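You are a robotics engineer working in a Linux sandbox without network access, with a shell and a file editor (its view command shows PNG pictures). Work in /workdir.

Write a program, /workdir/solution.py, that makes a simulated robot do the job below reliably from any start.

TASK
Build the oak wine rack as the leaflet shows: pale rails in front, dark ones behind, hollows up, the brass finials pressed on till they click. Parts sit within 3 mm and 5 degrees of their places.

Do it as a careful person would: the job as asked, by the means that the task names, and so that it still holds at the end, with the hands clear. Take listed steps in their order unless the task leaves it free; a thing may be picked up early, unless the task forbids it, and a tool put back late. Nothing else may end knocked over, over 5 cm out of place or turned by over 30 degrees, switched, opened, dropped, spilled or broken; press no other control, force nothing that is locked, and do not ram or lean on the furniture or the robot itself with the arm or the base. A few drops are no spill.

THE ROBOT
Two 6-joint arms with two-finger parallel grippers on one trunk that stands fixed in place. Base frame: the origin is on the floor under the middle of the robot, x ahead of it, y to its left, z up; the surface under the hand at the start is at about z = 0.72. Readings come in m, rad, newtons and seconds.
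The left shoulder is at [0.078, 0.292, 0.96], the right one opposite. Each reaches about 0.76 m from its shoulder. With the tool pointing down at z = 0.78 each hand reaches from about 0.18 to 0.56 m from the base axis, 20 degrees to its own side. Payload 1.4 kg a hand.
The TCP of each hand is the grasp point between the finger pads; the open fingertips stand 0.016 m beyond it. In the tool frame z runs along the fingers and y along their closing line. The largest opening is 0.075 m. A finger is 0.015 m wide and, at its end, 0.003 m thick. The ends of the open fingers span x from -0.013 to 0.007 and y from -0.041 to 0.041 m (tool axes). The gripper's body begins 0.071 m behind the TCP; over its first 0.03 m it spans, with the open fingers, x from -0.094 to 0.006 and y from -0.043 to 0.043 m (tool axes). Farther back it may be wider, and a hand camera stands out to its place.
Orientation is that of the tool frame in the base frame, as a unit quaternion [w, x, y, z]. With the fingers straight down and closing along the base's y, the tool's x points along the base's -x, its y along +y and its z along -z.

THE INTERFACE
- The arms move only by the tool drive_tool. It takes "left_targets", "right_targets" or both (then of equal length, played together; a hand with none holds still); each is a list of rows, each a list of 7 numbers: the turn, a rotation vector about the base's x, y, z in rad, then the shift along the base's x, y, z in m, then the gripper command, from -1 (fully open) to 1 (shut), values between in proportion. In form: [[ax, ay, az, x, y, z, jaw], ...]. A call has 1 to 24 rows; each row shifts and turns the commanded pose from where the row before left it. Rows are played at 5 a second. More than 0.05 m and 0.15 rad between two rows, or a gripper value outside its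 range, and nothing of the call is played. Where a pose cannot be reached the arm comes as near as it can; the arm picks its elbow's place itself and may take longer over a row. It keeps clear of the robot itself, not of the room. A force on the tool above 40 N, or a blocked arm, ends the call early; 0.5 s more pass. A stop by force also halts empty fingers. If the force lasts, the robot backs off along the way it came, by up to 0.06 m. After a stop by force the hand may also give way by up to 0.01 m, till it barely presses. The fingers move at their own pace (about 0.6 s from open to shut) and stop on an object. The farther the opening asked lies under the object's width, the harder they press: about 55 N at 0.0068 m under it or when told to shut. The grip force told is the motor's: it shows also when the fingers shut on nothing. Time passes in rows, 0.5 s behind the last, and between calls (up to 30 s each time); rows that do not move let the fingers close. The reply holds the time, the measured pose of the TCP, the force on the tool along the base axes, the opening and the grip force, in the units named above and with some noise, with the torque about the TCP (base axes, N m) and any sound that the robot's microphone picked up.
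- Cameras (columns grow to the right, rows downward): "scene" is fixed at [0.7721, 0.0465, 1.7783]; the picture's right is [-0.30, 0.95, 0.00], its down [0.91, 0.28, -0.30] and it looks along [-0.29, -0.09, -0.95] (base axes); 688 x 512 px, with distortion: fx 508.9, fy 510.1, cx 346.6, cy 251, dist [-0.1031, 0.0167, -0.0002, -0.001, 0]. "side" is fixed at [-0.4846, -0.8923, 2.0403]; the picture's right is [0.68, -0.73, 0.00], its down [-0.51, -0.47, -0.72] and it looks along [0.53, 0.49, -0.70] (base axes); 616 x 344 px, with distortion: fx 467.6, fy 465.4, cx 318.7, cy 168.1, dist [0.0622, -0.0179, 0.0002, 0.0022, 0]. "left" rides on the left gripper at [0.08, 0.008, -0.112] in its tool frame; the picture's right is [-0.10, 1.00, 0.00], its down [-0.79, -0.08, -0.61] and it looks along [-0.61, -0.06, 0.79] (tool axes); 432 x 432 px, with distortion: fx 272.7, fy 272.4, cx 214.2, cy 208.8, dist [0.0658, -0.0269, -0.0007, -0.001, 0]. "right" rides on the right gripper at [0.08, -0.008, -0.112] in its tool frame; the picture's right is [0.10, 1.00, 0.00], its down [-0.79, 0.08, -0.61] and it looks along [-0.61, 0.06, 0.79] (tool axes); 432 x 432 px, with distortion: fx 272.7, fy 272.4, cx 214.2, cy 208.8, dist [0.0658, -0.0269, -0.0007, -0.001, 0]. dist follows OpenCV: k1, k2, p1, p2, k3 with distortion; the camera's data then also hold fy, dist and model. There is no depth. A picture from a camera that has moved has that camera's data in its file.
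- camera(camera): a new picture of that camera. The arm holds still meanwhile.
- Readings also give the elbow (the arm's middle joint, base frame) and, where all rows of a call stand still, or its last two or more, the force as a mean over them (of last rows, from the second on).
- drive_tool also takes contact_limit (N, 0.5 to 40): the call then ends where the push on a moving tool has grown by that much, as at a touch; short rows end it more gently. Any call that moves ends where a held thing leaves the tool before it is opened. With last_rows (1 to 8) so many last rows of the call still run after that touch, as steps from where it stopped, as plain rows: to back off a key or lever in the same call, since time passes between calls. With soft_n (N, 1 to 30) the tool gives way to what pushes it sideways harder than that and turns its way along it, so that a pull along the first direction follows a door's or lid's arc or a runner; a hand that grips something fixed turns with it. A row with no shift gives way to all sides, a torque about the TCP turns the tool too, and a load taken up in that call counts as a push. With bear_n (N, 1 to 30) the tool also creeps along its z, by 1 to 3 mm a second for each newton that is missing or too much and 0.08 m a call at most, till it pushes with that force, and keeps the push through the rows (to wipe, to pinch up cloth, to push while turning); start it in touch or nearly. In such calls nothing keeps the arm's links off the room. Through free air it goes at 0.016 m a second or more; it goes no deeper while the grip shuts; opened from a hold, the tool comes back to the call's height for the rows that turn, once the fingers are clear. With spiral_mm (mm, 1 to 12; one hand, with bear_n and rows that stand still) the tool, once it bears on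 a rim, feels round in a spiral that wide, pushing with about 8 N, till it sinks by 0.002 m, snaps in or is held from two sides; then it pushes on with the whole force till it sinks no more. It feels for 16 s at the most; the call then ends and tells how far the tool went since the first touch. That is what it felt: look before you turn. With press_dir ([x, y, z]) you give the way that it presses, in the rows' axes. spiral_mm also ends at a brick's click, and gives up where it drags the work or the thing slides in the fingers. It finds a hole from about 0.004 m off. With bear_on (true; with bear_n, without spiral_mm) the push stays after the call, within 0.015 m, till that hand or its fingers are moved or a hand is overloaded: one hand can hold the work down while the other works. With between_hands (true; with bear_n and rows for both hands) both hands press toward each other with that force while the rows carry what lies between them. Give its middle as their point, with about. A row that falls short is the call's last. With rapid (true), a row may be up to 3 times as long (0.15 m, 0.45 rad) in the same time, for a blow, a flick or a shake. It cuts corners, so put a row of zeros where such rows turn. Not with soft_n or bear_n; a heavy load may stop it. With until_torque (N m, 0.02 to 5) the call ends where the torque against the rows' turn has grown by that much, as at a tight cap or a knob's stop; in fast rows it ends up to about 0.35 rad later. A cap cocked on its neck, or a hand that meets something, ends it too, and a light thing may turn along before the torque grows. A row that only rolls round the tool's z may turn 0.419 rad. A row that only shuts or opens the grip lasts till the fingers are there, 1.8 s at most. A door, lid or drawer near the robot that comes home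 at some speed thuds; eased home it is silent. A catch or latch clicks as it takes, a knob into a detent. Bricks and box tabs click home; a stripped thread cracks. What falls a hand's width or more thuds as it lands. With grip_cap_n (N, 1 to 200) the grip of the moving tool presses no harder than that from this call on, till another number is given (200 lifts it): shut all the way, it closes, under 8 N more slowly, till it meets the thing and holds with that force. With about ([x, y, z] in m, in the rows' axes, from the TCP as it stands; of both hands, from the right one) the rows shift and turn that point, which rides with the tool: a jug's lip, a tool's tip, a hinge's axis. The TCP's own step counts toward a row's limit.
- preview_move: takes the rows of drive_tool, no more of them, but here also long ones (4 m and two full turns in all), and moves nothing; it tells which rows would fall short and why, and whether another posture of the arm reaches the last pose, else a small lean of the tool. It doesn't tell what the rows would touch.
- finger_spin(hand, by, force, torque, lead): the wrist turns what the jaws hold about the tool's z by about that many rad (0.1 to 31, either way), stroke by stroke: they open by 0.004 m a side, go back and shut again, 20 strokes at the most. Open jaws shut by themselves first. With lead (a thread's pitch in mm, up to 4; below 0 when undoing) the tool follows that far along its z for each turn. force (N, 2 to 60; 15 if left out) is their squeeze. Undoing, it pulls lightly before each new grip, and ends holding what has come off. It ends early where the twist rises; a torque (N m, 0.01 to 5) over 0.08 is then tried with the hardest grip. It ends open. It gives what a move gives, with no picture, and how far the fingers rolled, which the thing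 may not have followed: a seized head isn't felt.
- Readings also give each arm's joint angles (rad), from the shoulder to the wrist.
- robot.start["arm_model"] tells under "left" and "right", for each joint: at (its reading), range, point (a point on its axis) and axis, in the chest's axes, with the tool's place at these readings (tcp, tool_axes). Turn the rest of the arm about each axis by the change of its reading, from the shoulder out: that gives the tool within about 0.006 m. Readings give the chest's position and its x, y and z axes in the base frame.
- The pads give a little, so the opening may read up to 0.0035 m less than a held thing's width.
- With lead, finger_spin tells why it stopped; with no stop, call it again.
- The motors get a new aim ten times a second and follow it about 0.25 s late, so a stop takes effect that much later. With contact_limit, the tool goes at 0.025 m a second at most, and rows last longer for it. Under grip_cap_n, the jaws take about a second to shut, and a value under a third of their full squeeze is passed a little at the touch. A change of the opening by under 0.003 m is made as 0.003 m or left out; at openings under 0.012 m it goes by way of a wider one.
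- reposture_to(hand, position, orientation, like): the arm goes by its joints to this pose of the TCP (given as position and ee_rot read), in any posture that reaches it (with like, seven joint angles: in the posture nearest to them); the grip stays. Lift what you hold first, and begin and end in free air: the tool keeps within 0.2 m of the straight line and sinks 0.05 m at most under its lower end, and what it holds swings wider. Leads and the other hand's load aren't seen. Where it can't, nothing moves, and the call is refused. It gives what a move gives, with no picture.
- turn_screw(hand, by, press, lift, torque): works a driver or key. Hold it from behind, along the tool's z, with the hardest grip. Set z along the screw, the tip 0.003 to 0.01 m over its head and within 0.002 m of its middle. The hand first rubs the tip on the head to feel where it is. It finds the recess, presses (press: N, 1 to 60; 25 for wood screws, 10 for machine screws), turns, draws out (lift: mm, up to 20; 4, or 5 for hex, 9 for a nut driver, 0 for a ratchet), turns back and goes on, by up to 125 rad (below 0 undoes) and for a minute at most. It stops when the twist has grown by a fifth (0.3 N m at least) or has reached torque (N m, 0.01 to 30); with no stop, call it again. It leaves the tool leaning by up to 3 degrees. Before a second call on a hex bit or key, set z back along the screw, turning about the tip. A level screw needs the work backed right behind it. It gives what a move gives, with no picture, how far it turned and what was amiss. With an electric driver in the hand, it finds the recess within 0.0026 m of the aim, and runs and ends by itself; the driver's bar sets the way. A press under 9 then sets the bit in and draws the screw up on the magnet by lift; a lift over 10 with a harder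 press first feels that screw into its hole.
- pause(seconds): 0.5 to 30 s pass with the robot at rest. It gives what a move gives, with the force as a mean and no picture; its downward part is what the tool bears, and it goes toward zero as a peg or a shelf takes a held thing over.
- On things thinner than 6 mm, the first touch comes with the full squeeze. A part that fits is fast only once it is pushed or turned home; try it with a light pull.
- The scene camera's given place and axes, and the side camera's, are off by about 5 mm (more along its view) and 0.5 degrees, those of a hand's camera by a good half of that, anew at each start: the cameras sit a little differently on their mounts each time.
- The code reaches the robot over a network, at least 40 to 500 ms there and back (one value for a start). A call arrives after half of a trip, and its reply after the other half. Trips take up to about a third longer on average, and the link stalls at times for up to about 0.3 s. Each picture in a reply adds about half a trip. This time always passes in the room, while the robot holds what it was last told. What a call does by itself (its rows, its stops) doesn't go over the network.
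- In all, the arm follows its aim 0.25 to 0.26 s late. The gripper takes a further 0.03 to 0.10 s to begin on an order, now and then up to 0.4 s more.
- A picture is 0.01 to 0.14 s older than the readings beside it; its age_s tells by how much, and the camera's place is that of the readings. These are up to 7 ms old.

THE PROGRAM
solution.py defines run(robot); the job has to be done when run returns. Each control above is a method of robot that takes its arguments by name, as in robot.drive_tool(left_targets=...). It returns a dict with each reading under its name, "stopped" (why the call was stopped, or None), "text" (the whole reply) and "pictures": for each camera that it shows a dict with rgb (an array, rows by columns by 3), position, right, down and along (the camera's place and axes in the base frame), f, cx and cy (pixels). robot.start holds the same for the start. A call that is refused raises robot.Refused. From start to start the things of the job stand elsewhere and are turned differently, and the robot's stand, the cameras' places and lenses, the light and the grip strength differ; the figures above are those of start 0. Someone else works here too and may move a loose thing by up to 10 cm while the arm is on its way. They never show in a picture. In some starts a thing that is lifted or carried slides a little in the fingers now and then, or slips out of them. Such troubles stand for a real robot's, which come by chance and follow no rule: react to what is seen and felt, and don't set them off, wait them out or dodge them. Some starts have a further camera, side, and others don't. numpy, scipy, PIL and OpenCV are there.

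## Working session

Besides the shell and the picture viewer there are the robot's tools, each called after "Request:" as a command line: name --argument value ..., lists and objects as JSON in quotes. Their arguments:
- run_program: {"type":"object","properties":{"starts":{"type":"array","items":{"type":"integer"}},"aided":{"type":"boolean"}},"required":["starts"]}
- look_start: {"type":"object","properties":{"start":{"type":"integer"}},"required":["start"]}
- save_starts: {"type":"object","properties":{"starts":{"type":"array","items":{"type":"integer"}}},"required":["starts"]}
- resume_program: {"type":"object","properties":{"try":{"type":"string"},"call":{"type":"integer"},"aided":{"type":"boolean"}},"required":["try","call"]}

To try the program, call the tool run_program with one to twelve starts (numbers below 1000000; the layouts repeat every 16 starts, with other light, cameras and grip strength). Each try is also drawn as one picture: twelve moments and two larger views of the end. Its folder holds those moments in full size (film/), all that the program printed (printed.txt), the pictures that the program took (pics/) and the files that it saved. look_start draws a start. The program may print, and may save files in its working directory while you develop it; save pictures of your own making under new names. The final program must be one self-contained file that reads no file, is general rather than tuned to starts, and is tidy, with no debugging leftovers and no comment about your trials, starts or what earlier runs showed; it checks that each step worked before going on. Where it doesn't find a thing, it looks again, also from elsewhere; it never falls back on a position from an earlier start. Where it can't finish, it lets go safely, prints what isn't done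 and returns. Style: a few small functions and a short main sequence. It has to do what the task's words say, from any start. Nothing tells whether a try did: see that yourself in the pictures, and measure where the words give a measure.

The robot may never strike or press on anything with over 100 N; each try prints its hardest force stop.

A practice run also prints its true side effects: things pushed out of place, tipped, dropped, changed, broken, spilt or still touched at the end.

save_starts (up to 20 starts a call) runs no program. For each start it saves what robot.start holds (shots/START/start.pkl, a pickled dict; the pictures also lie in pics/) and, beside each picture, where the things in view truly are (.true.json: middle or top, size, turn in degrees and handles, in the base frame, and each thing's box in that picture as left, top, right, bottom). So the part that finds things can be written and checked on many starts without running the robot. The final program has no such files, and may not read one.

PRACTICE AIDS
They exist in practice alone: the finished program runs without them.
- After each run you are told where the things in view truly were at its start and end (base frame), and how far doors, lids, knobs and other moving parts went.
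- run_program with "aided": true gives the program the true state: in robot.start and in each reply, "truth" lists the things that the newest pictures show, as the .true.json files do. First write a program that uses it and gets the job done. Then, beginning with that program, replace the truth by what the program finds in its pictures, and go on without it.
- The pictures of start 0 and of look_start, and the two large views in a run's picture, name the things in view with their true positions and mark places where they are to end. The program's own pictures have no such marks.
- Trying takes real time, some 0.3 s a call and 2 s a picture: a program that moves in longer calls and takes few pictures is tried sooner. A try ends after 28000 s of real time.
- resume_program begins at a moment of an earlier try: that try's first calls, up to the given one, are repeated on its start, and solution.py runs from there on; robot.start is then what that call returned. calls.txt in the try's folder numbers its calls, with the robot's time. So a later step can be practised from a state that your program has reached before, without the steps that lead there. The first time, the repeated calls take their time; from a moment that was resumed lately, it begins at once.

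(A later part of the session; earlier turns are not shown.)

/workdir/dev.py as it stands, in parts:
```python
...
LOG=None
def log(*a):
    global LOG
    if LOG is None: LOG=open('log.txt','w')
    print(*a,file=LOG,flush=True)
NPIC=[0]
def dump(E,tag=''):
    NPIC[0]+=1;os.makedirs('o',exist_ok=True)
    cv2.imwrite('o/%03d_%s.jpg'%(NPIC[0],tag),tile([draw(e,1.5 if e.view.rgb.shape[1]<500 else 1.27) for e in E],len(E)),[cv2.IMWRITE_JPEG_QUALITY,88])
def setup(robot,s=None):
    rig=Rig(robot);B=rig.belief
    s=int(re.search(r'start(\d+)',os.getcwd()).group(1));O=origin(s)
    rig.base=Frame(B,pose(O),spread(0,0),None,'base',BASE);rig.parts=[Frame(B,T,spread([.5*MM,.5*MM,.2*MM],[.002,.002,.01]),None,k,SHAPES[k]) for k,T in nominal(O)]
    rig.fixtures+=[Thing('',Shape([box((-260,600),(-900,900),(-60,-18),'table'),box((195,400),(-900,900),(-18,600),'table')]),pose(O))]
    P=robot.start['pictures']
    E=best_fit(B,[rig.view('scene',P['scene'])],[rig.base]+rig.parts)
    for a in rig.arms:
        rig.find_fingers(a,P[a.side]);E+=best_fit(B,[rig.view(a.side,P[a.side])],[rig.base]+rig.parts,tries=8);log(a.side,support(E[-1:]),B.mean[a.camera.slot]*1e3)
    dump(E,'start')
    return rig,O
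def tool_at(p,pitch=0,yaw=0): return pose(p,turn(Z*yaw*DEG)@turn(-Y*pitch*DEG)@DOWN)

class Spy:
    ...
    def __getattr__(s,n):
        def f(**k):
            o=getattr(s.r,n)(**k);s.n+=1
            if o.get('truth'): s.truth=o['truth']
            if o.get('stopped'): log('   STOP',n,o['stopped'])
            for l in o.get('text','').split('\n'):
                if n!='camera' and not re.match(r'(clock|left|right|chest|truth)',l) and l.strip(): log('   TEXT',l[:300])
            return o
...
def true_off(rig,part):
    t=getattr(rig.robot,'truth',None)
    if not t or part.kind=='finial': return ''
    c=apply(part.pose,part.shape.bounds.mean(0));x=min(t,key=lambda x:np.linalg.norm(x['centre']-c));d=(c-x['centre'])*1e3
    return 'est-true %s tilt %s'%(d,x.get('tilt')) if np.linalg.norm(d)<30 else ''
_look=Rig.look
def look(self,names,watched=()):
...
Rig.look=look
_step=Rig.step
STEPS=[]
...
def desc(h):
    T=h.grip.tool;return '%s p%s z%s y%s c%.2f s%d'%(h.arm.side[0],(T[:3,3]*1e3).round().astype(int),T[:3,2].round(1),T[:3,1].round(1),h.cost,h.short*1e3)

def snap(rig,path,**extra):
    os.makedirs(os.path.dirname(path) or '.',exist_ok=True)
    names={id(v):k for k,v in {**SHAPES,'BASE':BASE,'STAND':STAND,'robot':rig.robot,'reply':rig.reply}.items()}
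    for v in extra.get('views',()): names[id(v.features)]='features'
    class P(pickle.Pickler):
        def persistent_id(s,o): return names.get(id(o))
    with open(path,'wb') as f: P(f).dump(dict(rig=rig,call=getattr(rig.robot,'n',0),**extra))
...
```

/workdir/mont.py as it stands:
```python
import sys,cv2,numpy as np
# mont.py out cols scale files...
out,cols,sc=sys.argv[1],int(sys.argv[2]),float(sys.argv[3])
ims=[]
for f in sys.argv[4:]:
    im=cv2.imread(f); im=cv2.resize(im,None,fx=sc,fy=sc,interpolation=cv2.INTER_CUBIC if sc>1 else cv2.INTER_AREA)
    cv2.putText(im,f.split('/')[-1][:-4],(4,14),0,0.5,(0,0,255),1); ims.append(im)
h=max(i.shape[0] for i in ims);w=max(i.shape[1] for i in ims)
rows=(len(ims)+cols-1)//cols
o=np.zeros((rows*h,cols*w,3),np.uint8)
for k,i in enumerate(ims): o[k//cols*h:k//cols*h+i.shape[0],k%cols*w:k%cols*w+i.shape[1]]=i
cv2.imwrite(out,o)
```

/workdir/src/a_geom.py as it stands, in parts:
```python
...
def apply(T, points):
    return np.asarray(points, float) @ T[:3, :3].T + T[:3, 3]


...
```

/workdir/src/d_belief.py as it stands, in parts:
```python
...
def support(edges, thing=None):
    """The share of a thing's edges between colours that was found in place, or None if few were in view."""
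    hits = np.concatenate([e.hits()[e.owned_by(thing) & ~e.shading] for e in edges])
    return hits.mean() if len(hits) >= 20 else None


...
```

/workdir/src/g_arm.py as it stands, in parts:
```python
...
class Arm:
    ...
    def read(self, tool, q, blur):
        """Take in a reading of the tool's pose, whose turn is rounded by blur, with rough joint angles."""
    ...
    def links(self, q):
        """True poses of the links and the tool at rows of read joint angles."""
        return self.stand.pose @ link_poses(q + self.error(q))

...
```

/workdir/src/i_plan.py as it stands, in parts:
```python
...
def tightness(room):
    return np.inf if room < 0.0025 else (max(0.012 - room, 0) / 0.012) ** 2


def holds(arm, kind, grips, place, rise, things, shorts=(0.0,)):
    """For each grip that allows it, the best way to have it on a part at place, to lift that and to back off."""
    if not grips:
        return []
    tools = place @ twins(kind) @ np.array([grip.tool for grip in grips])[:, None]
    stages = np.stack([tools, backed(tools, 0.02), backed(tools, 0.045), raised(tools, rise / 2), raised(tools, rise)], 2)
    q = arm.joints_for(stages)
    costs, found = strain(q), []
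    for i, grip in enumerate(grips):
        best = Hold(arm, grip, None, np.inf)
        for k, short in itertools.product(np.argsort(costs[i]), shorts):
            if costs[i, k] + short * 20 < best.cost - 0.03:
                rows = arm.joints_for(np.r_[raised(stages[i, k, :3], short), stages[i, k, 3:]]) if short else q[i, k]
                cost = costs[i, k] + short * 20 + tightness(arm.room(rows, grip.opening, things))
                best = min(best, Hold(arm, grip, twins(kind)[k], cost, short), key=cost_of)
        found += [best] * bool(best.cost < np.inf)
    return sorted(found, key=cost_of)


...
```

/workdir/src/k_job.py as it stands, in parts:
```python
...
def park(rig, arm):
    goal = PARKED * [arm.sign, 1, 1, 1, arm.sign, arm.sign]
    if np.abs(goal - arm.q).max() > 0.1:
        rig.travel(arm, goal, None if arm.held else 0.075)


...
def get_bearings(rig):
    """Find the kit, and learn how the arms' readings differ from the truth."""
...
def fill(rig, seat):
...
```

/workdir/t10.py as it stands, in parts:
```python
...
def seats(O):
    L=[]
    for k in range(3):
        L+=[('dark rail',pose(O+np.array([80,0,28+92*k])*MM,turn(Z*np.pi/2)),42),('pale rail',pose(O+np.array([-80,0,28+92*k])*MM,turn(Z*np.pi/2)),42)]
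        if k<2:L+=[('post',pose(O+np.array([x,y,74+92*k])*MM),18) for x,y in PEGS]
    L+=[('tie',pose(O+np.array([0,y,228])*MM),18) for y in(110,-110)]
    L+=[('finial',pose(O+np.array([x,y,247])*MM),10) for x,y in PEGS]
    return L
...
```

```bash
cd /workdir && cat v/dry0.txt | tail -5; python - <<'E'
p='/workdir/src/i_plan.py';s=open(p).read()
s=s.replace('''            if costs[i, k] + short * 20 < best.cost - 0.03:''','''            cost = costs[i, k] + (0.3 + 12 * short) * bool(short)
            if cost < best.cost - 0.03:''').replace('cost = costs[i, k] + short * 20 + tightness(','cost += tightness(')
open(p,'w').write(s)
s=open('/workdir/dev.py').read()
a=s.index('def setup(');b=s.index('def tool_at(')
s=s[:a]+s[b:]
a=s.index('_look=Rig.look');b=s.index('_step=Rig.step')
s=s[:a]+'''_study=Rig.study
def study(self,views,watched=()):
    names=[next((a.side for a in self.arms if a.camera is v.camera),'scene') for v in views]
    before=[w.pose for w in watched];ab=[a.pose for a in self.arms];t0=time.time()
    if SNAP[0]: snap(self,'s/%03d.pkl'%(NPIC[0]+1),views=views,watched=watched,truth=getattr(self.robot,'truth',None))
    E=_study(self,views,watched);dump(E,'_'.join(names))
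    log(' look#%d'%NPIC[0],names,[None if support([e]) is None else float(round(support([e]),2)) for e in E],*['%s d%s'%(a.side[0],gap(a.pose,b)*1e3) for a,b in zip(self.arms,ab) if a.side in names],
        *['| %s %s d%s %s'%(w.kind,None if support(E,w) is None else round(support(E,w),2),gap(w.pose,b)*1e3,true_off(self,w)) for w,b in zip(watched,before)])
    return E
SNAP=[True]
Rig.study=study
'''+s[b:]
s+='''
def wrap(name,before=None,after=None):
    f=getattr(lib,name)
    def g(*a,**k):
        if before: before(*a,**k)
        r=f(*a,**k)
        if after: after(r,*a,**k)
        return r
    setattr(lib,name,g);globals()[name]=g
def rel(rig,T): return '%s tilt%.0f yaw%.0f'%((apply(inv(rig.base.pose),T[:3,3])*1e3).round().astype(int),np.arccos(np.clip(T[2,2],-1,1))/DEG,np.arctan2(T[1,0],T[0,0])/DEG)
_fp=lib.find_parts
def fp(rig,views,kind):
    n=len(rig.parts);_fp(rig,views,kind)
    if len(rig.parts)>n: log('  found',kind,*[rel(rig,p.pose) for p in rig.parts[n:]],sep=' | ')
    elif any(p.kind==kind for p in rig.lost): log('  none',kind,*['%.2f,%.2f %s'%(a,s,rel(rig,T)) for a,s,T in rig.found[:2]],sep=' | ')
lib.find_parts=fp
_lose=Rig.lose
def lose(self,part): log('  LOSE',part.kind,rel(self,part.pose));_lose(self,part)
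Rig.lose=lose
def at_seat(rig,seat):
    i=rig.seats.index(seat);log('== seat',i,seat.kind,seat.pegs,'call',rig.robot.n,'clock',rig.reply['clock'],time.strftime('%H:%M:%S'));snap(rig,'call%d.pkl'%rig.robot.n)
wrap('work_on',at_seat)
wrap('pick',lambda rig,part,hold:log('- pick',rel(rig,part.pose),desc(hold)))
wrap('place',lambda rig,seat,hold:(log('- place',desc(hold),'call',rig.robot.n),snap(rig,'call%d.pkl'%rig.robot.n)))
wrap('hand_over',lambda rig,giver,m:(log('- hand_over',desc(m.take),rel(rig,giver.links(m.q)[6,0]@giver.held.local),'call',rig.robot.n),snap(rig,'call%d.pkl'%rig.robot.n)))
wrap('put_down',lambda rig,arm:log('- put_down'))
wrap('recover',lambda rig,seat,t:(log('- RECOVER',t,'call',rig.robot.n),snap(rig,'call%d.pkl'%rig.robot.n)))
wrap('survey',lambda rig,arm,spot:log('- survey',arm.side,spot))
'''
s=s.replace("if n!='camera' and not re.match","if n!='camera' and not re.match")
open('/workdir/dev.py','w').write(s)
E
cat > solution.py <<'E'
import sys;sys.path.insert(0,'/workdir')
from dev import *
def run(robot):
    rig=Rig(Spy(robot))
    get_bearings(rig)
    for seat in rig.seats[:16]: fill(rig,seat)
    for a in rig.arms: park(rig,a)
    log('END call',rig.robot.n);snap(rig,'call%d.pkl'%rig.robot.n)
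E
cp solution.py exp_full.py; cat lv.py
```

```text
15 tie [1, 3] 2 3 G r p[ 0  0 -8] z[0.7 0.  0.7] y[-0. -1. -0.] c0.58 s0 P c0.02 s0 5 cams2 3s
16 finial [0] 3 G r p[0 0 4] z[-0.7  0.  -0.7] y[-0. -1. -0.] c0.56 s0 P c0.12 s0 3 cams2 4s
17 finial [1] 4 G r p[0 0 4] z[ 0.7  0.  -0.7] y[0. 1. 0.] c0.66 s0 P c0.06 s0 2 cams2 3s
18 finial [2] 2 G r p[0 0 4] z[ 0.7  0.  -0.7] y[0. 1. 0.] c0.56 s0 P c0.11 s0 2 cams2 2s
19 finial [3] 5 G r p[0 0 4] z[ 0.7  0.  -0.7] y[0. 1. 0.] c0.68 s0 P c0.07 s0 4 cams2 2s
import sys,re
# compact log view: lv.py file from to
L=open(sys.argv[1]).read().split('\n');a,b=int(sys.argv[2]),int(sys.argv[3]) if len(sys.argv)>3 else 10**9
def sq(m):
    try: return '['+' '.join(('%.1f'%float(x)).rstrip('0').rstrip('.').replace('-0','-') if abs(float(x))>=0.05 else '0' for x in m.group(1).replace(',',' ').split())+']'
    except ValueError: return m.group(0)
for i,l in enumerate(L):
    if (a<=i+1<=b if a>=0 else i>=len(L)+a) and (len(sys.argv)<5 or re.search(sys.argv[4],l)):
        l=re.sub(r' [lr] d\[[^\]]*\]','',l) if 'look' in l else l
        h,_,t=l.partition('|') if 'look' in l else ('','',l)
        print(i+1,(h+re.sub(r'\[([^\]]*)\]',sq,t)).replace("'",'')[:230])
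```

Request:
run_program --starts '[14,2]' --aided true

```text
start 14: the program crashed; ended at 11 s after 6 calls; force stops 0; side effects: none; picture: runs/013_start14/film.png
truly, at the start (base frame, m): pale neck rail middle [0.4, 0.19, 0.75], turned 0.0 degrees; dark bottle rail middle [0.4, -0.17, 0.75], turned 0.0 degrees; turned post middle [0.5, 0.362, 0.793], turned -90.0 degrees; turned post middle [0.438, 0.362, 0.793], turned -90.0 degrees; turned post middle [0.376, 0.362, 0.793], turned -90.0 degrees; turned post middle [0.314, 0.362, 0.793], turned -90.0 degrees; pale neck rail middle [0.4, 0.246, 0.75], turned 0.0 degrees; dark bottle rail middle [0.4, -0.226, 0.75], turned 0.0 degrees; turned post middle [0.5, -0.342, 0.793], turned -90.0 degrees; turned post middle [0.438, -0.342, 0.793], turned -90.0 degrees; turned post middle [0.376, -0.342, 0.793], turned -90.0 degrees; turned post middle [0.314, -0.342, 0.793], turned -90.0 degrees; pale neck rail middle [0.4, 0.302, 0.75], turned 0.0 degrees; dark bottle rail middle [0.4, -0.282, 0.75], turned 0.0 degrees; side tie middle [0.257, 0.12, 0.751], turned 0.0 degrees; side tie middle [0.257, -0.1, 0.751], turned 0.0 degrees
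truly, at the end (base frame, m): pale neck rail middle [0.4, 0.19, 0.75], turned 0.0 degrees; dark bottle rail middle [0.4, -0.17, 0.75], turned 0.0 degrees; turned post middle [0.5, 0.362, 0.793], turned -90.0 degrees; turned post middle [0.438, 0.362, 0.793], turned -90.0 degrees; turned post middle [0.376, 0.362, 0.793], turned -90.0 degrees; turned post middle [0.314, 0.362, 0.793], turned -90.0 degrees; pale neck rail middle [0.4, 0.246, 0.75], turned 0.0 degrees; dark bottle rail middle [0.4, -0.226, 0.75], turned 0.0 degrees; turned post middle [0.5, -0.342, 0.793], turned -90.0 degrees; turned post middle [0.438, -0.342, 0.793], turned -90.0 degrees; turned post middle [0.376, -0.342, 0.793], turned -90.0 degrees; turned post middle [0.314, -0.342, 0.793], turned -90.0 degrees; pale neck rail middle [0.4, 0.302, 0.75], turned 0.0 degrees; dark bottle rail middle [0.4, -0.282, 0.75], turned 0.0 degrees; side tie middle [0.257, 0.12, 0.751], turned 0.0 degrees; side tie middle [0.257, -0.1, 0.751], turned 0.0 degrees
Traceback (most recent call last):
  File "solution.py", line 5, in run
    get_bearings(rig)
    ~~~~~~~~~~~~^^^^^
  File "/workdir/src/k_job.py", line 51, in get_bearings
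    take_stock(rig, "scene")
    ~~~~~~~~~~^^^^^^^^^^^^^^
  File "/workdir/src/k_job.py", line 29, in take_stock
    find_parts(rig, [view], kind)
    ~~~~~~~~~~^^^^^^^^^^^^^^^^^^^
  File "/workdir/dev.py", line 98, in fp
    if len(rig.parts)>n: log('  found',kind,*[rel(rig,p.pose) for p in rig.parts[n:]],sep=' | ')
                         ~~~^^^^^^^^^^^^^^^^^^^^^^^^^^^^^^^^^^^^^^^^^^^^^^^^^^^^^^^^^^^^^^^^^^^^
TypeError: log() got an unexpected keyword argument 'sep'

start 2: the program crashed; ended at 12 s after 6 calls; force stops 0; side effects: none; picture: runs/013_start2/film.png
truly, at the start (base frame, m): pale neck rail middle [0.55, 0.19, 0.75], turned 0.0 degrees; dark bottle rail middle [0.55, -0.17, 0.75], turned 0.0 degrees; turned post middle [0.65, 0.362, 0.793], turned -90.0 degrees; turned post middle [0.588, 0.362, 0.793], turned -90.0 degrees; turned post middle [0.526, 0.362, 0.793], turned -90.0 degrees; turned post middle [0.464, 0.362, 0.793], turned -90.0 degrees; pale neck rail middle [0.55, 0.246, 0.75], turned 0.0 degrees; dark bottle rail middle [0.55, -0.226, 0.75], turned 0.0 degrees; turned post middle [0.65, -0.342, 0.793], turned -90.0 degrees; turned post middle [0.588, -0.342, 0.793], turned -90.0 degrees; turned post middle [0.526, -0.342, 0.793], turned -90.0 degrees; turned post middle [0.464, -0.342, 0.793], turned -90.0 degrees; pale neck rail middle [0.55, 0.302, 0.75], turned 0.0 degrees; dark bottle rail middle [0.55, -0.282, 0.75], turned 0.0 degrees; side tie middle [0.407, 0.12, 0.751], turned 0.0 degrees; side tie middle [0.407, -0.1, 0.751], turned 0.0 degrees
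truly, at the end (base frame, m): pale neck rail middle [0.55, 0.19, 0.75], turned 0.0 degrees; dark bottle rail middle [0.55, -0.17, 0.75], turned 0.0 degrees; turned post middle [0.65, 0.362, 0.793], turned -90.0 degrees; turned post middle [0.588, 0.362, 0.793], turned -90.0 degrees; turned post middle [0.526, 0.362, 0.793], turned -90.0 degrees; turned post middle [0.464, 0.362, 0.793], turned -90.0 degrees; pale neck rail middle [0.55, 0.246, 0.75], turned 0.0 degrees; dark bottle rail middle [0.55, -0.226, 0.75], turned 0.0 degrees; turned post middle [0.65, -0.342, 0.793], turned -90.0 degrees; turned post middle [0.588, -0.342, 0.793], turned -90.0 degrees; turned post middle [0.526, -0.342, 0.793], turned -90.0 degrees; turned post middle [0.464, -0.342, 0.793], turned -90.0 degrees; pale neck rail middle [0.55, 0.302, 0.75], turned 0.0 degrees; dark bottle rail middle [0.55, -0.282, 0.75], turned 0.0 degrees; side tie middle [0.407, 0.12, 0.751], turned 0.0 degrees; side tie middle [0.407, -0.1, 0.751], turned 0.0 degrees
Traceback (most recent call last):
  File "solution.py", line 5, in run
    get_bearings(rig)
    ~~~~~~~~~~~~^^^^^
  File "/workdir/src/k_job.py", line 51, in get_bearings
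    take_stock(rig, "scene")
    ~~~~~~~~~~^^^^^^^^^^^^^^
  File "/workdir/src/k_job.py", line 29, in take_stock
    find_parts(rig, [view], kind)
    ~~~~~~~~~~^^^^^^^^^^^^^^^^^^^
  File "/workdir/dev.py", line 98, in fp
    if len(rig.parts)>n: log('  found',kind,*[rel(rig,p.pose) for p in rig.parts[n:]],sep=' | ')
                         ~~~^^^^^^^^^^^^^^^^^^^^^^^^^^^^^^^^^^^^^^^^^^^^^^^^^^^^^^^^^^^^^^^^^^^^
TypeError: log() got an unexpected keyword argument 'sep'
```

```bash
cd /workdir && sed -i 's/def log(\*a):/def log(*a,**k):/; s/print(\*a,file=LOG,flush=True)/print(*a,file=LOG,flush=True,**k)/' dev.py && cat >> dev.py <<'E'
LIMIT=[4]
def _count(rig,seat,t):
    LIMIT[0]-=1
    if LIMIT[0]<0: raise SystemExit
wrap('recover',None,lambda r,*a:_count(*a))
E
cat > solution.py <<'E'
import sys;sys.path.insert(0,'/workdir')
from dev import *
def run(robot):
    rig=Rig(Spy(robot))
    try:
        get_bearings(rig)
        for seat in rig.seats[:16]: fill(rig,seat)
        for a in rig.arms: park(rig,a)
    except (Exception,SystemExit):
        import traceback;log(traceback.format_exc())
    log('END call',rig.robot.n);snap(rig,'call%d.pkl'%rig.robot.n)
E
cp solution.py exp_full.py
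```

```text
(no output)
```

Request:
run_program --starts '[14,2]' --aided true

```text
start 14: the program ran to its end; ended at 1195 s after 590 calls; force stops 0; side effects: none; picture: runs/014_start14/film.png
truly, at the start (base frame, m): pale neck rail middle [0.4, 0.19, 0.75], turned 0.0 degrees; dark bottle rail middle [0.4, -0.17, 0.75], turned 0.0 degrees; turned post middle [0.5, 0.362, 0.793], turned -90.0 degrees; turned post middle [0.438, 0.362, 0.793], turned -90.0 degrees; turned post middle [0.376, 0.362, 0.793], turned -90.0 degrees; turned post middle [0.314, 0.362, 0.793], turned -90.0 degrees; pale neck rail middle [0.4, 0.246, 0.75], turned 0.0 degrees; dark bottle rail middle [0.4, -0.226, 0.75], turned 0.0 degrees; turned post middle [0.5, -0.342, 0.793], turned -90.0 degrees; turned post middle [0.438, -0.342, 0.793], turned -90.0 degrees; turned post middle [0.376, -0.342, 0.793], turned -90.0 degrees; turned post middle [0.314, -0.342, 0.793], turned -90.0 degrees; pale neck rail middle [0.4, 0.302, 0.75], turned 0.0 degrees; dark bottle rail middle [0.4, -0.282, 0.75], turned 0.0 degrees; side tie middle [0.257, 0.12, 0.751], turned 0.0 degrees; side tie middle [0.257, -0.1, 0.751], turned 0.0 degrees
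truly, at the end (base frame, m): pale neck rail middle [0.34, 0.01, 0.766], turned -90.0 degrees; dark bottle rail middle [0.5, 0.01, 0.95], turned 90.0 degrees; turned post middle [0.34, 0.12, 0.925], turned -133.0 degrees; turned post middle [0.5, 0.119, 0.925], turned -135.0 degrees; turned post middle [0.34, 0.12, 0.833], turned -135.0 degrees; turned post middle [0.5, 0.12, 0.833], turned -120.0 degrees; pale neck rail middle [0.34, 0.01, 0.858], turned -90.0 degrees; dark bottle rail middle [0.5, 0.009, 0.766], turned 90.0 degrees; turned post middle [0.34, -0.1, 0.925], turned -58.0 degrees; turned post middle [0.5, -0.1, 0.925], turned -45.0 degrees; turned post middle [0.34, -0.1, 0.833], turned -46.0 degrees; turned post middle [0.5, -0.1, 0.833], turned -45.0 degrees; pale neck rail middle [0.339, 0.01, 0.95], turned -90.0 degrees; dark bottle rail middle [0.5, 0.01, 0.858], turned 90.0 degrees; side tie middle [0.42, 0.119, 0.966], turned 90.0 degrees; side tie middle [0.42, -0.099, 0.966], turned 90.0 degrees
tie, tier 3: the tie is not seen where it should be
tie, tier 3: the tie is not seen where it should be

start 2: the program ran to its end; ended at 1227 s after 583 calls; force stops 0; side effects: none; picture: runs/014_start2/film.png
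truly, at the start (base frame, m): pale neck rail middle [0.55, 0.19, 0.75], turned 0.0 degrees; dark bottle rail middle [0.55, -0.17, 0.75], turned 0.0 degrees; turned post middle [0.65, 0.362, 0.793], turned -90.0 degrees; turned post middle [0.588, 0.362, 0.793], turned -90.0 degrees; turned post middle [0.526, 0.362, 0.793], turned -90.0 degrees; turned post middle [0.464, 0.362, 0.793], turned -90.0 degrees; pale neck rail middle [0.55, 0.246, 0.75], turned 0.0 degrees; dark bottle rail middle [0.55, -0.226, 0.75], turned 0.0 degrees; turned post middle [0.65, -0.342, 0.793], turned -90.0 degrees; turned post middle [0.588, -0.342, 0.793], turned -90.0 degrees; turned post middle [0.526, -0.342, 0.793], turned -90.0 degrees; turned post middle [0.464, -0.342, 0.793], turned -90.0 degrees; pale neck rail middle [0.55, 0.302, 0.75], turned 0.0 degrees; dark bottle rail middle [0.55, -0.282, 0.75], turned 0.0 degrees; side tie middle [0.407, 0.12, 0.751], turned 0.0 degrees; side tie middle [0.407, -0.1, 0.751], turned 0.0 degrees
truly, at the end (base frame, m): pale neck rail middle [0.49, 0.011, 0.858], turned -90.0 degrees; dark bottle rail middle [0.65, 0.01, 0.766], turned -90.0 degrees; turned post middle [0.49, 0.12, 0.925], turned -120.0 degrees; turned post middle [0.49, 0.12, 0.833], turned -120.0 degrees; turned post middle [0.65, 0.12, 0.925], turned -103.0 degrees; turned post middle [0.65, 0.12, 0.833], turned -120.0 degrees; pale neck rail middle [0.49, 0.01, 0.766], turned -90.0 degrees; dark bottle rail middle [0.65, 0.01, 0.858], turned -90.0 degrees; turned post middle [0.49, -0.1, 0.925], turned -59.0 degrees; turned post middle [0.65, -0.1, 0.925], turned -79.0 degrees; turned post middle [0.49, -0.1, 0.833], turned -58.0 degrees; turned post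 middle [0.65, -0.1, 0.833], turned -60.0 degrees; pale neck rail middle [0.49, 0.01, 0.95], turned -90.0 degrees; dark bottle rail middle [0.65, 0.01, 0.95], turned 90.0 degrees; side tie middle [0.407, 0.12, 0.751], turned 0.0 degrees; side tie middle [0.407, -0.1, 0.751], turned 0.0 degrees
tie, tier 3: no tie can be brought to its place
tie, tier 3: no tie can be brought to its place
tie, tier 3: no tie can be brought to its place
tie, tier 3: no tie can be brought to its place
tie, tier 3: no tie can be brought to its place
```

```bash
cd /workdir; for r in runs/014_start*; do echo $r; python lv.py $r/log.txt 0 99999 '^(==|-|END|Tra|\w+Err|.*Trouble)|LOSE|STOP|TEXT' | cut -c1-150 | head -90; done
```

```text
runs/014_start14
10   LOSE tie [-163 -110 13] tilt0 yaw90
13 - survey left (0, 0, 0)
17 - survey left (-0.12, 0.28, 0)
21 - survey left (0.03, 0.28, 0)
27 - survey right (0, 0, 0)
31 - survey right (-0.12, -0.28, 0)
34 - survey right (0.03, -0.28, 0)
37 == seat 0 dark rail [0 1] call 21 clock 53.3 07:04:07
38 - pick [-20 -236 12] tilt0 yaw-0 r p[0 0 9] z[-.5 0 -.9] y[0 -1 0] c0.48 s0
50 - place r p[0 0 8] z[-.5 0 -.9] y[0 -1 0] c0.49 s10 call 33
70 == seat 1 pale rail [2 3] call 58 clock 113.5 07:05:37
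72 - pick [-20 180 12] tilt0 yaw0 l p[0 0 9] z[0 0 -1] y[0 -1 0] c0.35 s0
81 - place l p[2 0 6] z[0 0 -1] y[0 -1 0] c0.46 s10 call 68
95 == seat 2 post [0] call 87 clock 166.8 07:07:02
97 - pick [-106 352 34] tilt0 yaw-0 l p[0 0 22] z[-.3 0 -1] y[0 -1 0] c0.00 s0
107 - place l p[-1 0 24] z[-.3 0 -1] y[0 -1 0] c0.01 s0 call 99
120 == seat 3 post [1] call 115 clock 226.9 07:08:27
122 - pick [-106 -352 34] tilt0 yaw0 r p[0 0 22] z[0.3 0 -1] y[0 1 0] c0.00 s0
132 - place r p[1 0 23] z[0.3 0 -1] y[0 1 0] c0.01 s0 call 127
151 == seat 4 post [2] call 149 clock 292.0 07:09:54
153 - pick [-44 352 34] tilt0 yaw0 l p[0 0 22] z[0.3 0 -1] y[0 1 0] c0.00 s0
163 - place l p[1 0 22] z[0.3 0 -1] y[0 1 0] c0.00 s0 call 160
177 == seat 5 post [3] call 177 clock 344.4 07:11:05
179 - pick [-44 -352 34] tilt0 yaw-0 r p[0 0 22] z[0.3 0 -1] y[0 1 0] c0.01 s0
189 - place r p[-1 0 21] z[0.3 0 -1] y[0 1 0] c0.00 s0 call 188
206 == seat 6 dark rail [0 1] call 208 clock 401.3 07:12:15
208 - pick [-20 -292 12] tilt0 yaw-0 r p[0 0 9] z[0.5 0 -.9] y[0 1 0] c0.47 s0
217 - place r p[0 0 8] z[0.5 0 -.9] y[0 1 0] c0.12 s0 call 218
254 == seat 7 pale rail [2 3] call 260 clock 490.9 07:14:24
256 - pick [-20 236 12] tilt0 yaw-180 l p[0 0 9] z[0.3 0 -1] y[0 1 0] c0.45 s0
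265 - place l p[1 0 9] z[0.3 0 -1] y[0 1 0] c0.05 s0 call 270
280 == seat 8 post [0] call 290 clock 548.5 07:15:43
282 - pick [18 352 34] tilt0 yaw0 l p[0 0 22] z[-.5 0 -.9] y[0 -1 0] c0.01 s0
292 - place l p[-3 0 22] z[-.5 0 -.9] y[0 -1 0] c0.01 s0 call 302
313 == seat 9 post [1] call 326 clock 610.6 07:17:04
315 - pick [18 -352 34] tilt0 yaw-0 r p[0 0 22] z[0.5 0 -.9] y[0 1 0] c0.01 s0
326 - place r p[0 0 21] z[0.5 0 -.9] y[0 1 0] c0.01 s0 call 339
355 == seat 10 post [2] call 370 clock 686.1 07:18:45
357 - pick [80 352 34] tilt0 yaw-0 l p[0 0 22] z[0.3 0 -1] y[0 1 0] c0.01 s0
368 - place l p[-2 0 21] z[0.2 0 -1] y[0 1 0] c0.00 s0 call 383
381 == seat 11 post [3] call 399 clock 743.0 07:20:11
383 - pick [80 -352 34] tilt0 yaw-0 r p[0 0 22] z[-.3 0 -1] y[0 -1 0] c0.01 s0
392 - place r p[-3 0 23] z[-.3 0 -1] y[0 -1 0] c0.00 s0 call 409
411 == seat 12 dark rail [0 1] call 431 clock 800.8 07:21:41
413 - pick [-20 -180 12] tilt0 yaw-0 r p[0 0 9] z[-.5 0 -.9] y[0 -1 0] c0.47 s0
422 - hand_over l p[90 0 9] z[-.7 0 -.7] y[0 1 0] c0.58 s0 [-153 138 143] tilt11 yaw-87 call 442
433 - place l p[89 0 9] z[-.7 0 -.7] y[0 1 0] c0.13 s0 call 461
447 == seat 13 pale rail [2 3] call 480 clock 915.4 07:24:48
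449 - pick [-20 292 12] tilt0 yaw-0 l p[0 0 9] z[-.5 0 -.9] y[0 -1 0] c0.46 s0
458 - place l p[0 0 9] z[-.5 0 -.9] y[0 -1 0] c0.06 s0 call 491
472 == seat 14 tie [0 2] call 510 clock 976.2 07:26:23
474 - pick [-163 110 13] tilt0 yaw90 l p[0 0 -8] z[0.7 0 0.7] y[0 -1 0] c0.57 s0
484 - place l p[0 0 -7] z[0.7 0 0.7] y[0 -1 0] c0.04 s0 call 523
497 == seat 15 tie [1 3] call 541 clock 1045.1 07:28:01
499 - pick [-163 -110 13] tilt0 yaw90 l p[0 0 8] z[-.7 0 -.7] y[0 -1 0] c0.39 s0
502 - RECOVER the tie is not seen where it should be call 545
503   LOSE tie [-163 -111 13] tilt0 yaw90
508 == seat 15 tie [1 3] call 550 clock 1082.5 07:28:38
509 - pick [-163 -110 13] tilt0 yaw90 l p[0 0 8] z[-.7 0 -.7] y[0 -1 0] c0.37 s0
512 - RECOVER the tie is not seen where it should be call 554
513   LOSE tie [-163 -110 13] tilt0 yaw90
518 == seat 15 tie [1 3] call 559 clock 1123.3 07:29:23
519 - pick [-163 -110 13] tilt0 yaw90 l p[0 0 -8] z[-.7 0 0.7] y[0 1 0] c0.37 s0
528 - place l p[0 0 -8] z[-.7 0 0.7] y[0 1 0] c0.07 s0 call 569
544 END call 590
runs/014_start2
10 - survey left (0, 0, 0)
13   LOSE post [-45 -352 34] tilt0 yaw-0
15 - survey left (-0.12, 0.28, 0)
19 - survey left (0.03, 0.28, 0)
25 - survey right (0, 0, 0)
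30 - survey right (-0.12, -0.28, 0)
33   LOSE tie [-163 110 13] tilt0 yaw90
36 - survey right (0.03, -0.28, 0)
40 == seat 0 dark rail [0 1] call 21 clock 57.4 07:04:08
42 - pick [-20 -180 12] tilt0 yaw180 l p[90 0 9] z[-.7 0 -.7] y[0 -1 0] c0.40 s0
52 - hand_over r p[0 -4 4] z[-.3 0.7 -.7] y[0 0.7 0.7] c1.03 s0 [-218 -47 93] tilt10 yaw107 call 33
63 - place r p[1 -2 2] z[-.3 0.7 -.7] y[0 0.7 0.7] c0.93 s30 call 49
90 == seat 1 pale rail [2 3] call 79 clock 171.6 07:06:56
92 - pick [-20 236 12] tilt0 yaw0 l p[0 0 9] z[-.3 0 -1] y[0 -1 0] c0.47 s0
103 - place l p[0 0 8] z[-.2 0 -1] y[0 -1 0] c0.48 s10 call 92
129 == seat 2 post [0] call 122 clock 249.3 07:08:50
131 - pick [-106 352 34] tilt0 yaw-0 l p[0 0 8] z[0.7 0 -.7] y[0 1 0] c0.01 s0
140 - place l p[2 0 8] z[0.7 0 -.7] y[0 1 0] c0.01 s0 call 133
162 == seat 3 post [1] call 159 clock 329.1 07:10:37
164 - pick [-106 -352 34] tilt0 yaw-0 r p[0 0 22] z[0.7 0 -.7] y[0 1 0] c0.01 s0
174 - place r p[1 0 22] z[0.7 0 -.7] y[0 1 0] c0.00 s0 call 171
189 == seat 4 post [2] call 190 clock 397.0 07:11:54
191 - pick [18 352 34] tilt0 yaw0 l p[0 0 22] z[-.3 0 -1] y[0 -1 0] c0.01 s0
200 - place l p[-3 0 22] z[-.3 0 -1] y[0 -1 0] c0.01 s0 call 201
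218 == seat 5 post [3] call 222 clock 459.8 07:13:08
220 - pick [-44 -352 34] tilt0 yaw-0 r p[0 0 22] z[0.3 0 -1] y[0 1 0] c0.01 s0
229 - place r p[3 0 21] z[0.3 0 -1] y[0 1 0] c0.01 s0 call 233
249 == seat 6 dark rail [0 1] call 256 clock 527.1 07:14:26
251 - pick [-20 -236 12] tilt0 yaw180 r p[90 0 9] z[-.7 0 -.7] y[0 -1 0] c0.34 s0
260 - hand_over l p[0 -6 0] z[-.5 0.9 0] y[0 0 -1] c0.30 s0 [-223 129 76] tilt70 yaw-65 call 266
272 - place l p[2 -5 0] z[-.5 0.9 0] y[0 0 -1] c0.22 s0 call 284
286 == seat 7 pale rail [2 3] call 303 clock 636.5 07:16:45
288 - pick [-20 180 12] tilt0 yaw0 l p[0 0 9] z[-.5 0 -.9] y[0 -1 0] c0.48 s0
297 - place l p[-1 0 9] z[-.5 0 -.9] y[0 -1 0] c0.09 s0 call 314
311 == seat 8 post [0] call 333 clock 712.0 07:18:25
313 - pick [-44 352 35] tilt0 yaw-0 l p[0 0 22] z[0.7 0 -.7] y[0 1 0] c0.01 s0
322 - place l p[3 0 23] z[0.7 0 -.7] y[0 1 0] c0.00 s0 call 344
339 == seat 9 post [1] call 363 clock 773.5 07:19:38
341 - pick [18 -352 34] tilt0 yaw0 r p[0 0 22] z[-.7 0 -.7] y[0 -1 0] c0.01 s0
352 - place r p[-2 0 21] z[-.7 0 -.7] y[0 -1 0] c0.00 s0 call 375
380 == seat 10 post [2] call 406 clock 853.5 07:21:27
382 - pick [80 352 34] tilt0 yaw-0 l p[0 0 22] z[-.5 0 -.9] y[0 -1 0] c0.01 s0
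395 - place l p[-3 0 24] z[-.5 0 -.9] y[0 -1 0] c0.01 s0 call 421
408 == seat 11 post [3] call 437 clock 915.0 07:22:44
410 - pick [80 -353 34] tilt0 yaw0 r p[0 0 22] z[0.5 0 -.9] y[0 1 0] c0.01 s0
429 - place r p[-4 0 22] z[0.5 0 -.9] y[0 1 0] c0.01 s0 call 458
457 == seat 12 dark rail [0 1] call 488 clock 1005.6 07:24:39
459 - pick [-20 -292 12] tilt0 yaw180 r p[0 0 9] z[0.5 0 -.9] y[0 1 0] c0.46 s0
470 - hand_over l p[90 6 0] z[-.9 -.5 0] y[0 0 1] c1.83 s0 [-309 -223 79] tilt44 yaw57 call 500
482 - place l p[89 6 0] z[-.9 -.5 0] y[0 0 1] c1.22 s30 call 517
511 == seat 13 pale rail [2 3] call 550 clock 1131.6 07:28:06
513 - pick [-20 292 12] tilt0 yaw-0 l p[90 0 9] z[-.7 0 -.7] y[0 -1 0] c0.34 s0
522 - place l p[88 0 8] z[-.7 0 -.7] y[0 -1 0] c0.53 s0 call 561
532 == seat 14 tie [0 2] call 576 clock 1200.4 07:29:56
533 - RECOVER no tie can be brought to its place call 576
538 == seat 14 tie [0 2] call 579 clock 1215.1 07:30:08
539 - RECOVER no tie can be brought to its place call 579
542 == seat 14 tie [0 2] call 580 clock 1215.1 07:30:12
543 - RECOVER no tie can be brought to its place call 580
546 == seat 14 tie [0 2] call 581 clock 1215.1 07:30:16
547 - RECOVER no tie can be brought to its place call 581
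550 == seat 14 tie [0 2] call 582 clock 1215.1 07:30:20
551 - RECOVER no tie can be brought to its place call 582
554 Traceback (most recent call last):
564     raise Trouble(f"no {seat.kind} can be brought to its place")
565 lib.Trouble: no tie can be brought to its place
569 Traceback (most recent call last):
587 END call 583
```

View /workdir/runs/014_start14/film.png

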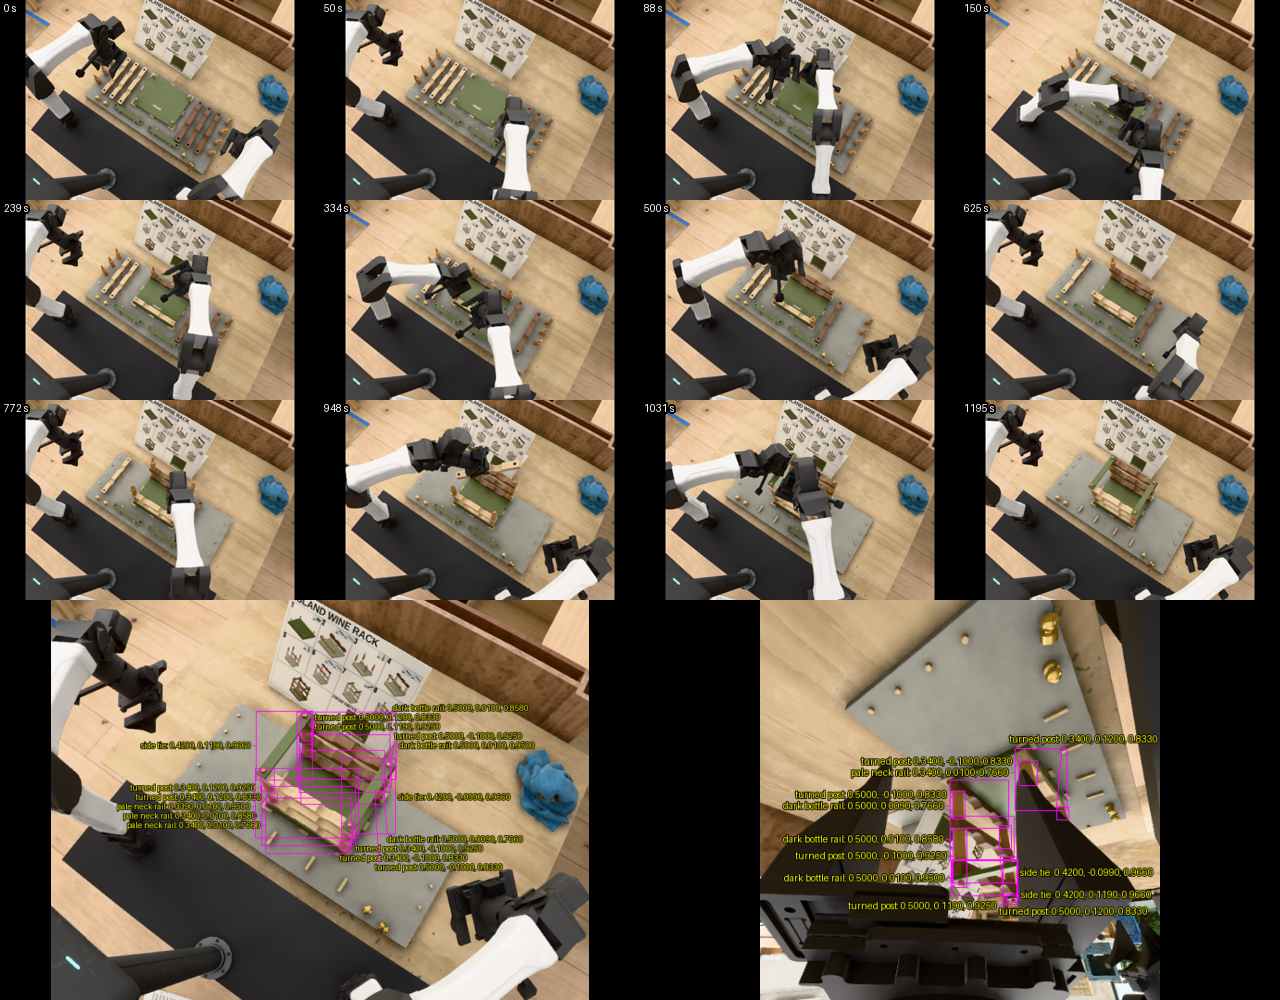

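```bash
cd /workdir; python lv.py runs/014_start14/log.txt 0 36 | cut -c1-200; python lv.py runs/014_start14/log.txt 472 530 'look|found|none'; python lv.py runs/014_start2/log.txt 0 40 'tie';python lv.py runs/014_start2/log.txt 532 538
```

```text
1   travel right left [-1.7 4.7 4 -1.4 1.3 -2.6] cpu 0.0 clock 5.8
2   travel left left [5.7 9.5 -2.2 2.9 -4.4 9.6] cpu 0.0 clock 9.5
3  look#1 [scene] [0.87]
4   found | dark rail | [-20 -236 12] tilt0 yaw-0 | [-20 -291 12] tilt0 yaw-0 | [-20 -180 12] tilt0 yaw0
5   found | pale rail | [-19 292 12] tilt0 yaw0 | [-19 180 12] tilt0 yaw0
6   found | post | [-44 -351 34] tilt0 yaw0 | [-106 -351 34] tilt0 yaw-0 | [80 352 34] tilt0 yaw-0 | [81 -352 34] tilt0 yaw-0 | [18 -351 34] tilt0 yaw-0 | [-105 352 34] tilt0 yaw-0 | [-43 352 34] tilt
7   found | tie | [-163 109 13] tilt0 yaw90 | [-163 -110 13] tilt0 yaw90
8   found | finial | [-182 -244 15] tilt0 yaw0 | [-182 245 15] tilt0 yaw1 | [-182 300 15] tilt0 yaw1 | [-203 -301 11] tilt90 yaw-20
9  look#2 [left] [0.8]
10   LOSE tie [-163 -110 13] tilt0 yaw90
11   found | pale rail | [-20 235 12] tilt0 yaw180
12   none | tie
13 - survey left (0, 0, 0)
14   travel left left [0.7 -5.4 1.1 0.3 4.1 -4.1] cpu 0.0 clock 27.5
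15  look#3 [left] [0.86]
16   none | tie | 0.40,0.26 [-163 -134 13] tilt0 yaw90
17 - survey left (-0.12, 0.28, 0)
18   travel left left [-.1 10.3 -3.6 -.7 1.7 -4.7] cpu 0.0 clock 32.1
19  look#4 [left] [0.9]
20   none | tie
21 - survey left (0.03, 0.28, 0)
22   travel left left [2.1 -9.7 -7.8 0.8 -3.2 4.8] cpu 0.0 clock 35.7
23  look#5 [left] [0.9]
24   none | tie
25  look#6 [right] [0.8]
26   found | tie | [-163 -110 13] tilt0 yaw90
27 - survey right (0, 0, 0)
28   travel left left [1.2 13.5 -5 3.3 2.3 4.2] cpu 0.0 clock 41.4
29   travel right left [0.9 -4.3 -3.3 3 0.4 2.7] cpu 0.0 clock 45.6
30  look#7 [right] [0.83]
31 - survey right (-0.12, -0.28, 0)
32   travel right left [4.1 3 -1.9 -.2 -3 7.5] cpu 0.0 clock 50.0
33  look#8 [right] [0.88]
34 - survey right (0.03, -0.28, 0)
35   travel right left [0 -12.3 -6.8 -3.7 -.9 -3.4] cpu 0.0 clock 53.3
36  look#9 [right] [0.92]
476  look#116 [left] [0.62]  tie 0.5 d[-.1 -.2 0 -.1 0 1.1] est-true [2.3 8.4 -.1] tilt 0
478  look#117 [left] [0.68]  tie 0.49 d[0 -.2 0 -.2 0 1.7] est-true [2.3 8.3 -.1] tilt 0
483  look#118 [left] [0.78]  tie 0.77 d[0.5 -.1 -.2 1.5 0.3 2.9] est-true [2.3 7.7 0.1] tilt 0
487  look#119 [left, right, scene] [0.77, 0.88, 0.74]  tie 0.87 d[-.8 -.9 0.1 -.7 0.8 0.5] est-true [1.4 8.4 0.2] tilt 1
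489  look#120 [left, right] [0.73, 0.9]  tie 0.9 d[-.3 0.2 -.6 2.2 1.9 -.1] est-true [2.3 9 0.6] tilt 0
492  look#121 [left, right] [0.69, 0.9]  tie 0.9 d[0.1 -.2 0.3 -.4 -.6 -.2] est-true [2 8.5 0.8] tilt 0
496  look#122 [left, right] [0.67, 0.92]  tie 0.9 d[-.1 0.1 -.1 -1.1 -3.2 -5] est-true [1.7 9.2 0.6] tilt 0
501  look#123 [left] [0.59]  tie 0.37 d[0 -.5 0 0 0.1 0.4] est-true [2.4 8.1 -.2] tilt 0
506  look#124 [scene] [0.78]
507   found | tie | [-163 -110 13] tilt0 yaw90
511  look#125 [left] [0.61]  tie 0.4 d[0.1 -.3 0.1 1.3 0.2 0.2] est-true [2.2 8.3 0.1] tilt 0
516  look#126 [scene] [0.78]
517   found | tie | [-163 -110 13] tilt0 yaw90
521  look#127 [left] [0.62]  tie 0.43 d[0.2 -.3 0.1 1.7 0.4 1.1] est-true [2.2 8.3 0.1] tilt 0
523  look#128 [left] [0.57]  tie 0.43 d[0.7 0 0.1 0.6 0.5 6.6] est-true [2.8 8.3 0.1] tilt 0
527  look#129 [left] [0.72]  tie 0.72 d[0.7 -.4 0.1 -.1 -1.6 2.2] est-true [2.6 8.4 0.1] tilt 0
7   found | tie | [-162 -110 13] tilt0 yaw90 | [-162 110 13] tilt0 yaw90
33   LOSE tie [-163 110 13] tilt0 yaw90
35   none | tie
39   none | tie
532 == seat 14 tie [0 2] call 576 clock 1200.4 07:29:56
533 - RECOVER no tie can be brought to its place call 576
534   travel left left [-.4 13.5 -4.2 -.1 -3.9 0.7] cpu 0.0 clock 1210.0
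535   travel right left [3.6 3 -2.4 5.3 -.5 4.5] cpu 0.0 clock 1215.1
536  look#123 [scene] [0.8]
537   none | tie | 0.29,0.17 [-178 113 13] tilt0 yaw77 | 0.24,0.17 [-154 222 13] tilt0 yaw81
538 == seat 14 tie [0 2] call 579 clock 1215.1 07:30:08
```

```bash
cd /workdir && python mont.py v/a.jpg 3 1 runs/014_start14/o/{002,123,128}_*.jpg runs/014_start2/o/{008,123}_*.jpg
```

```text
(no output)
```

View /workdir/v/a.jpg

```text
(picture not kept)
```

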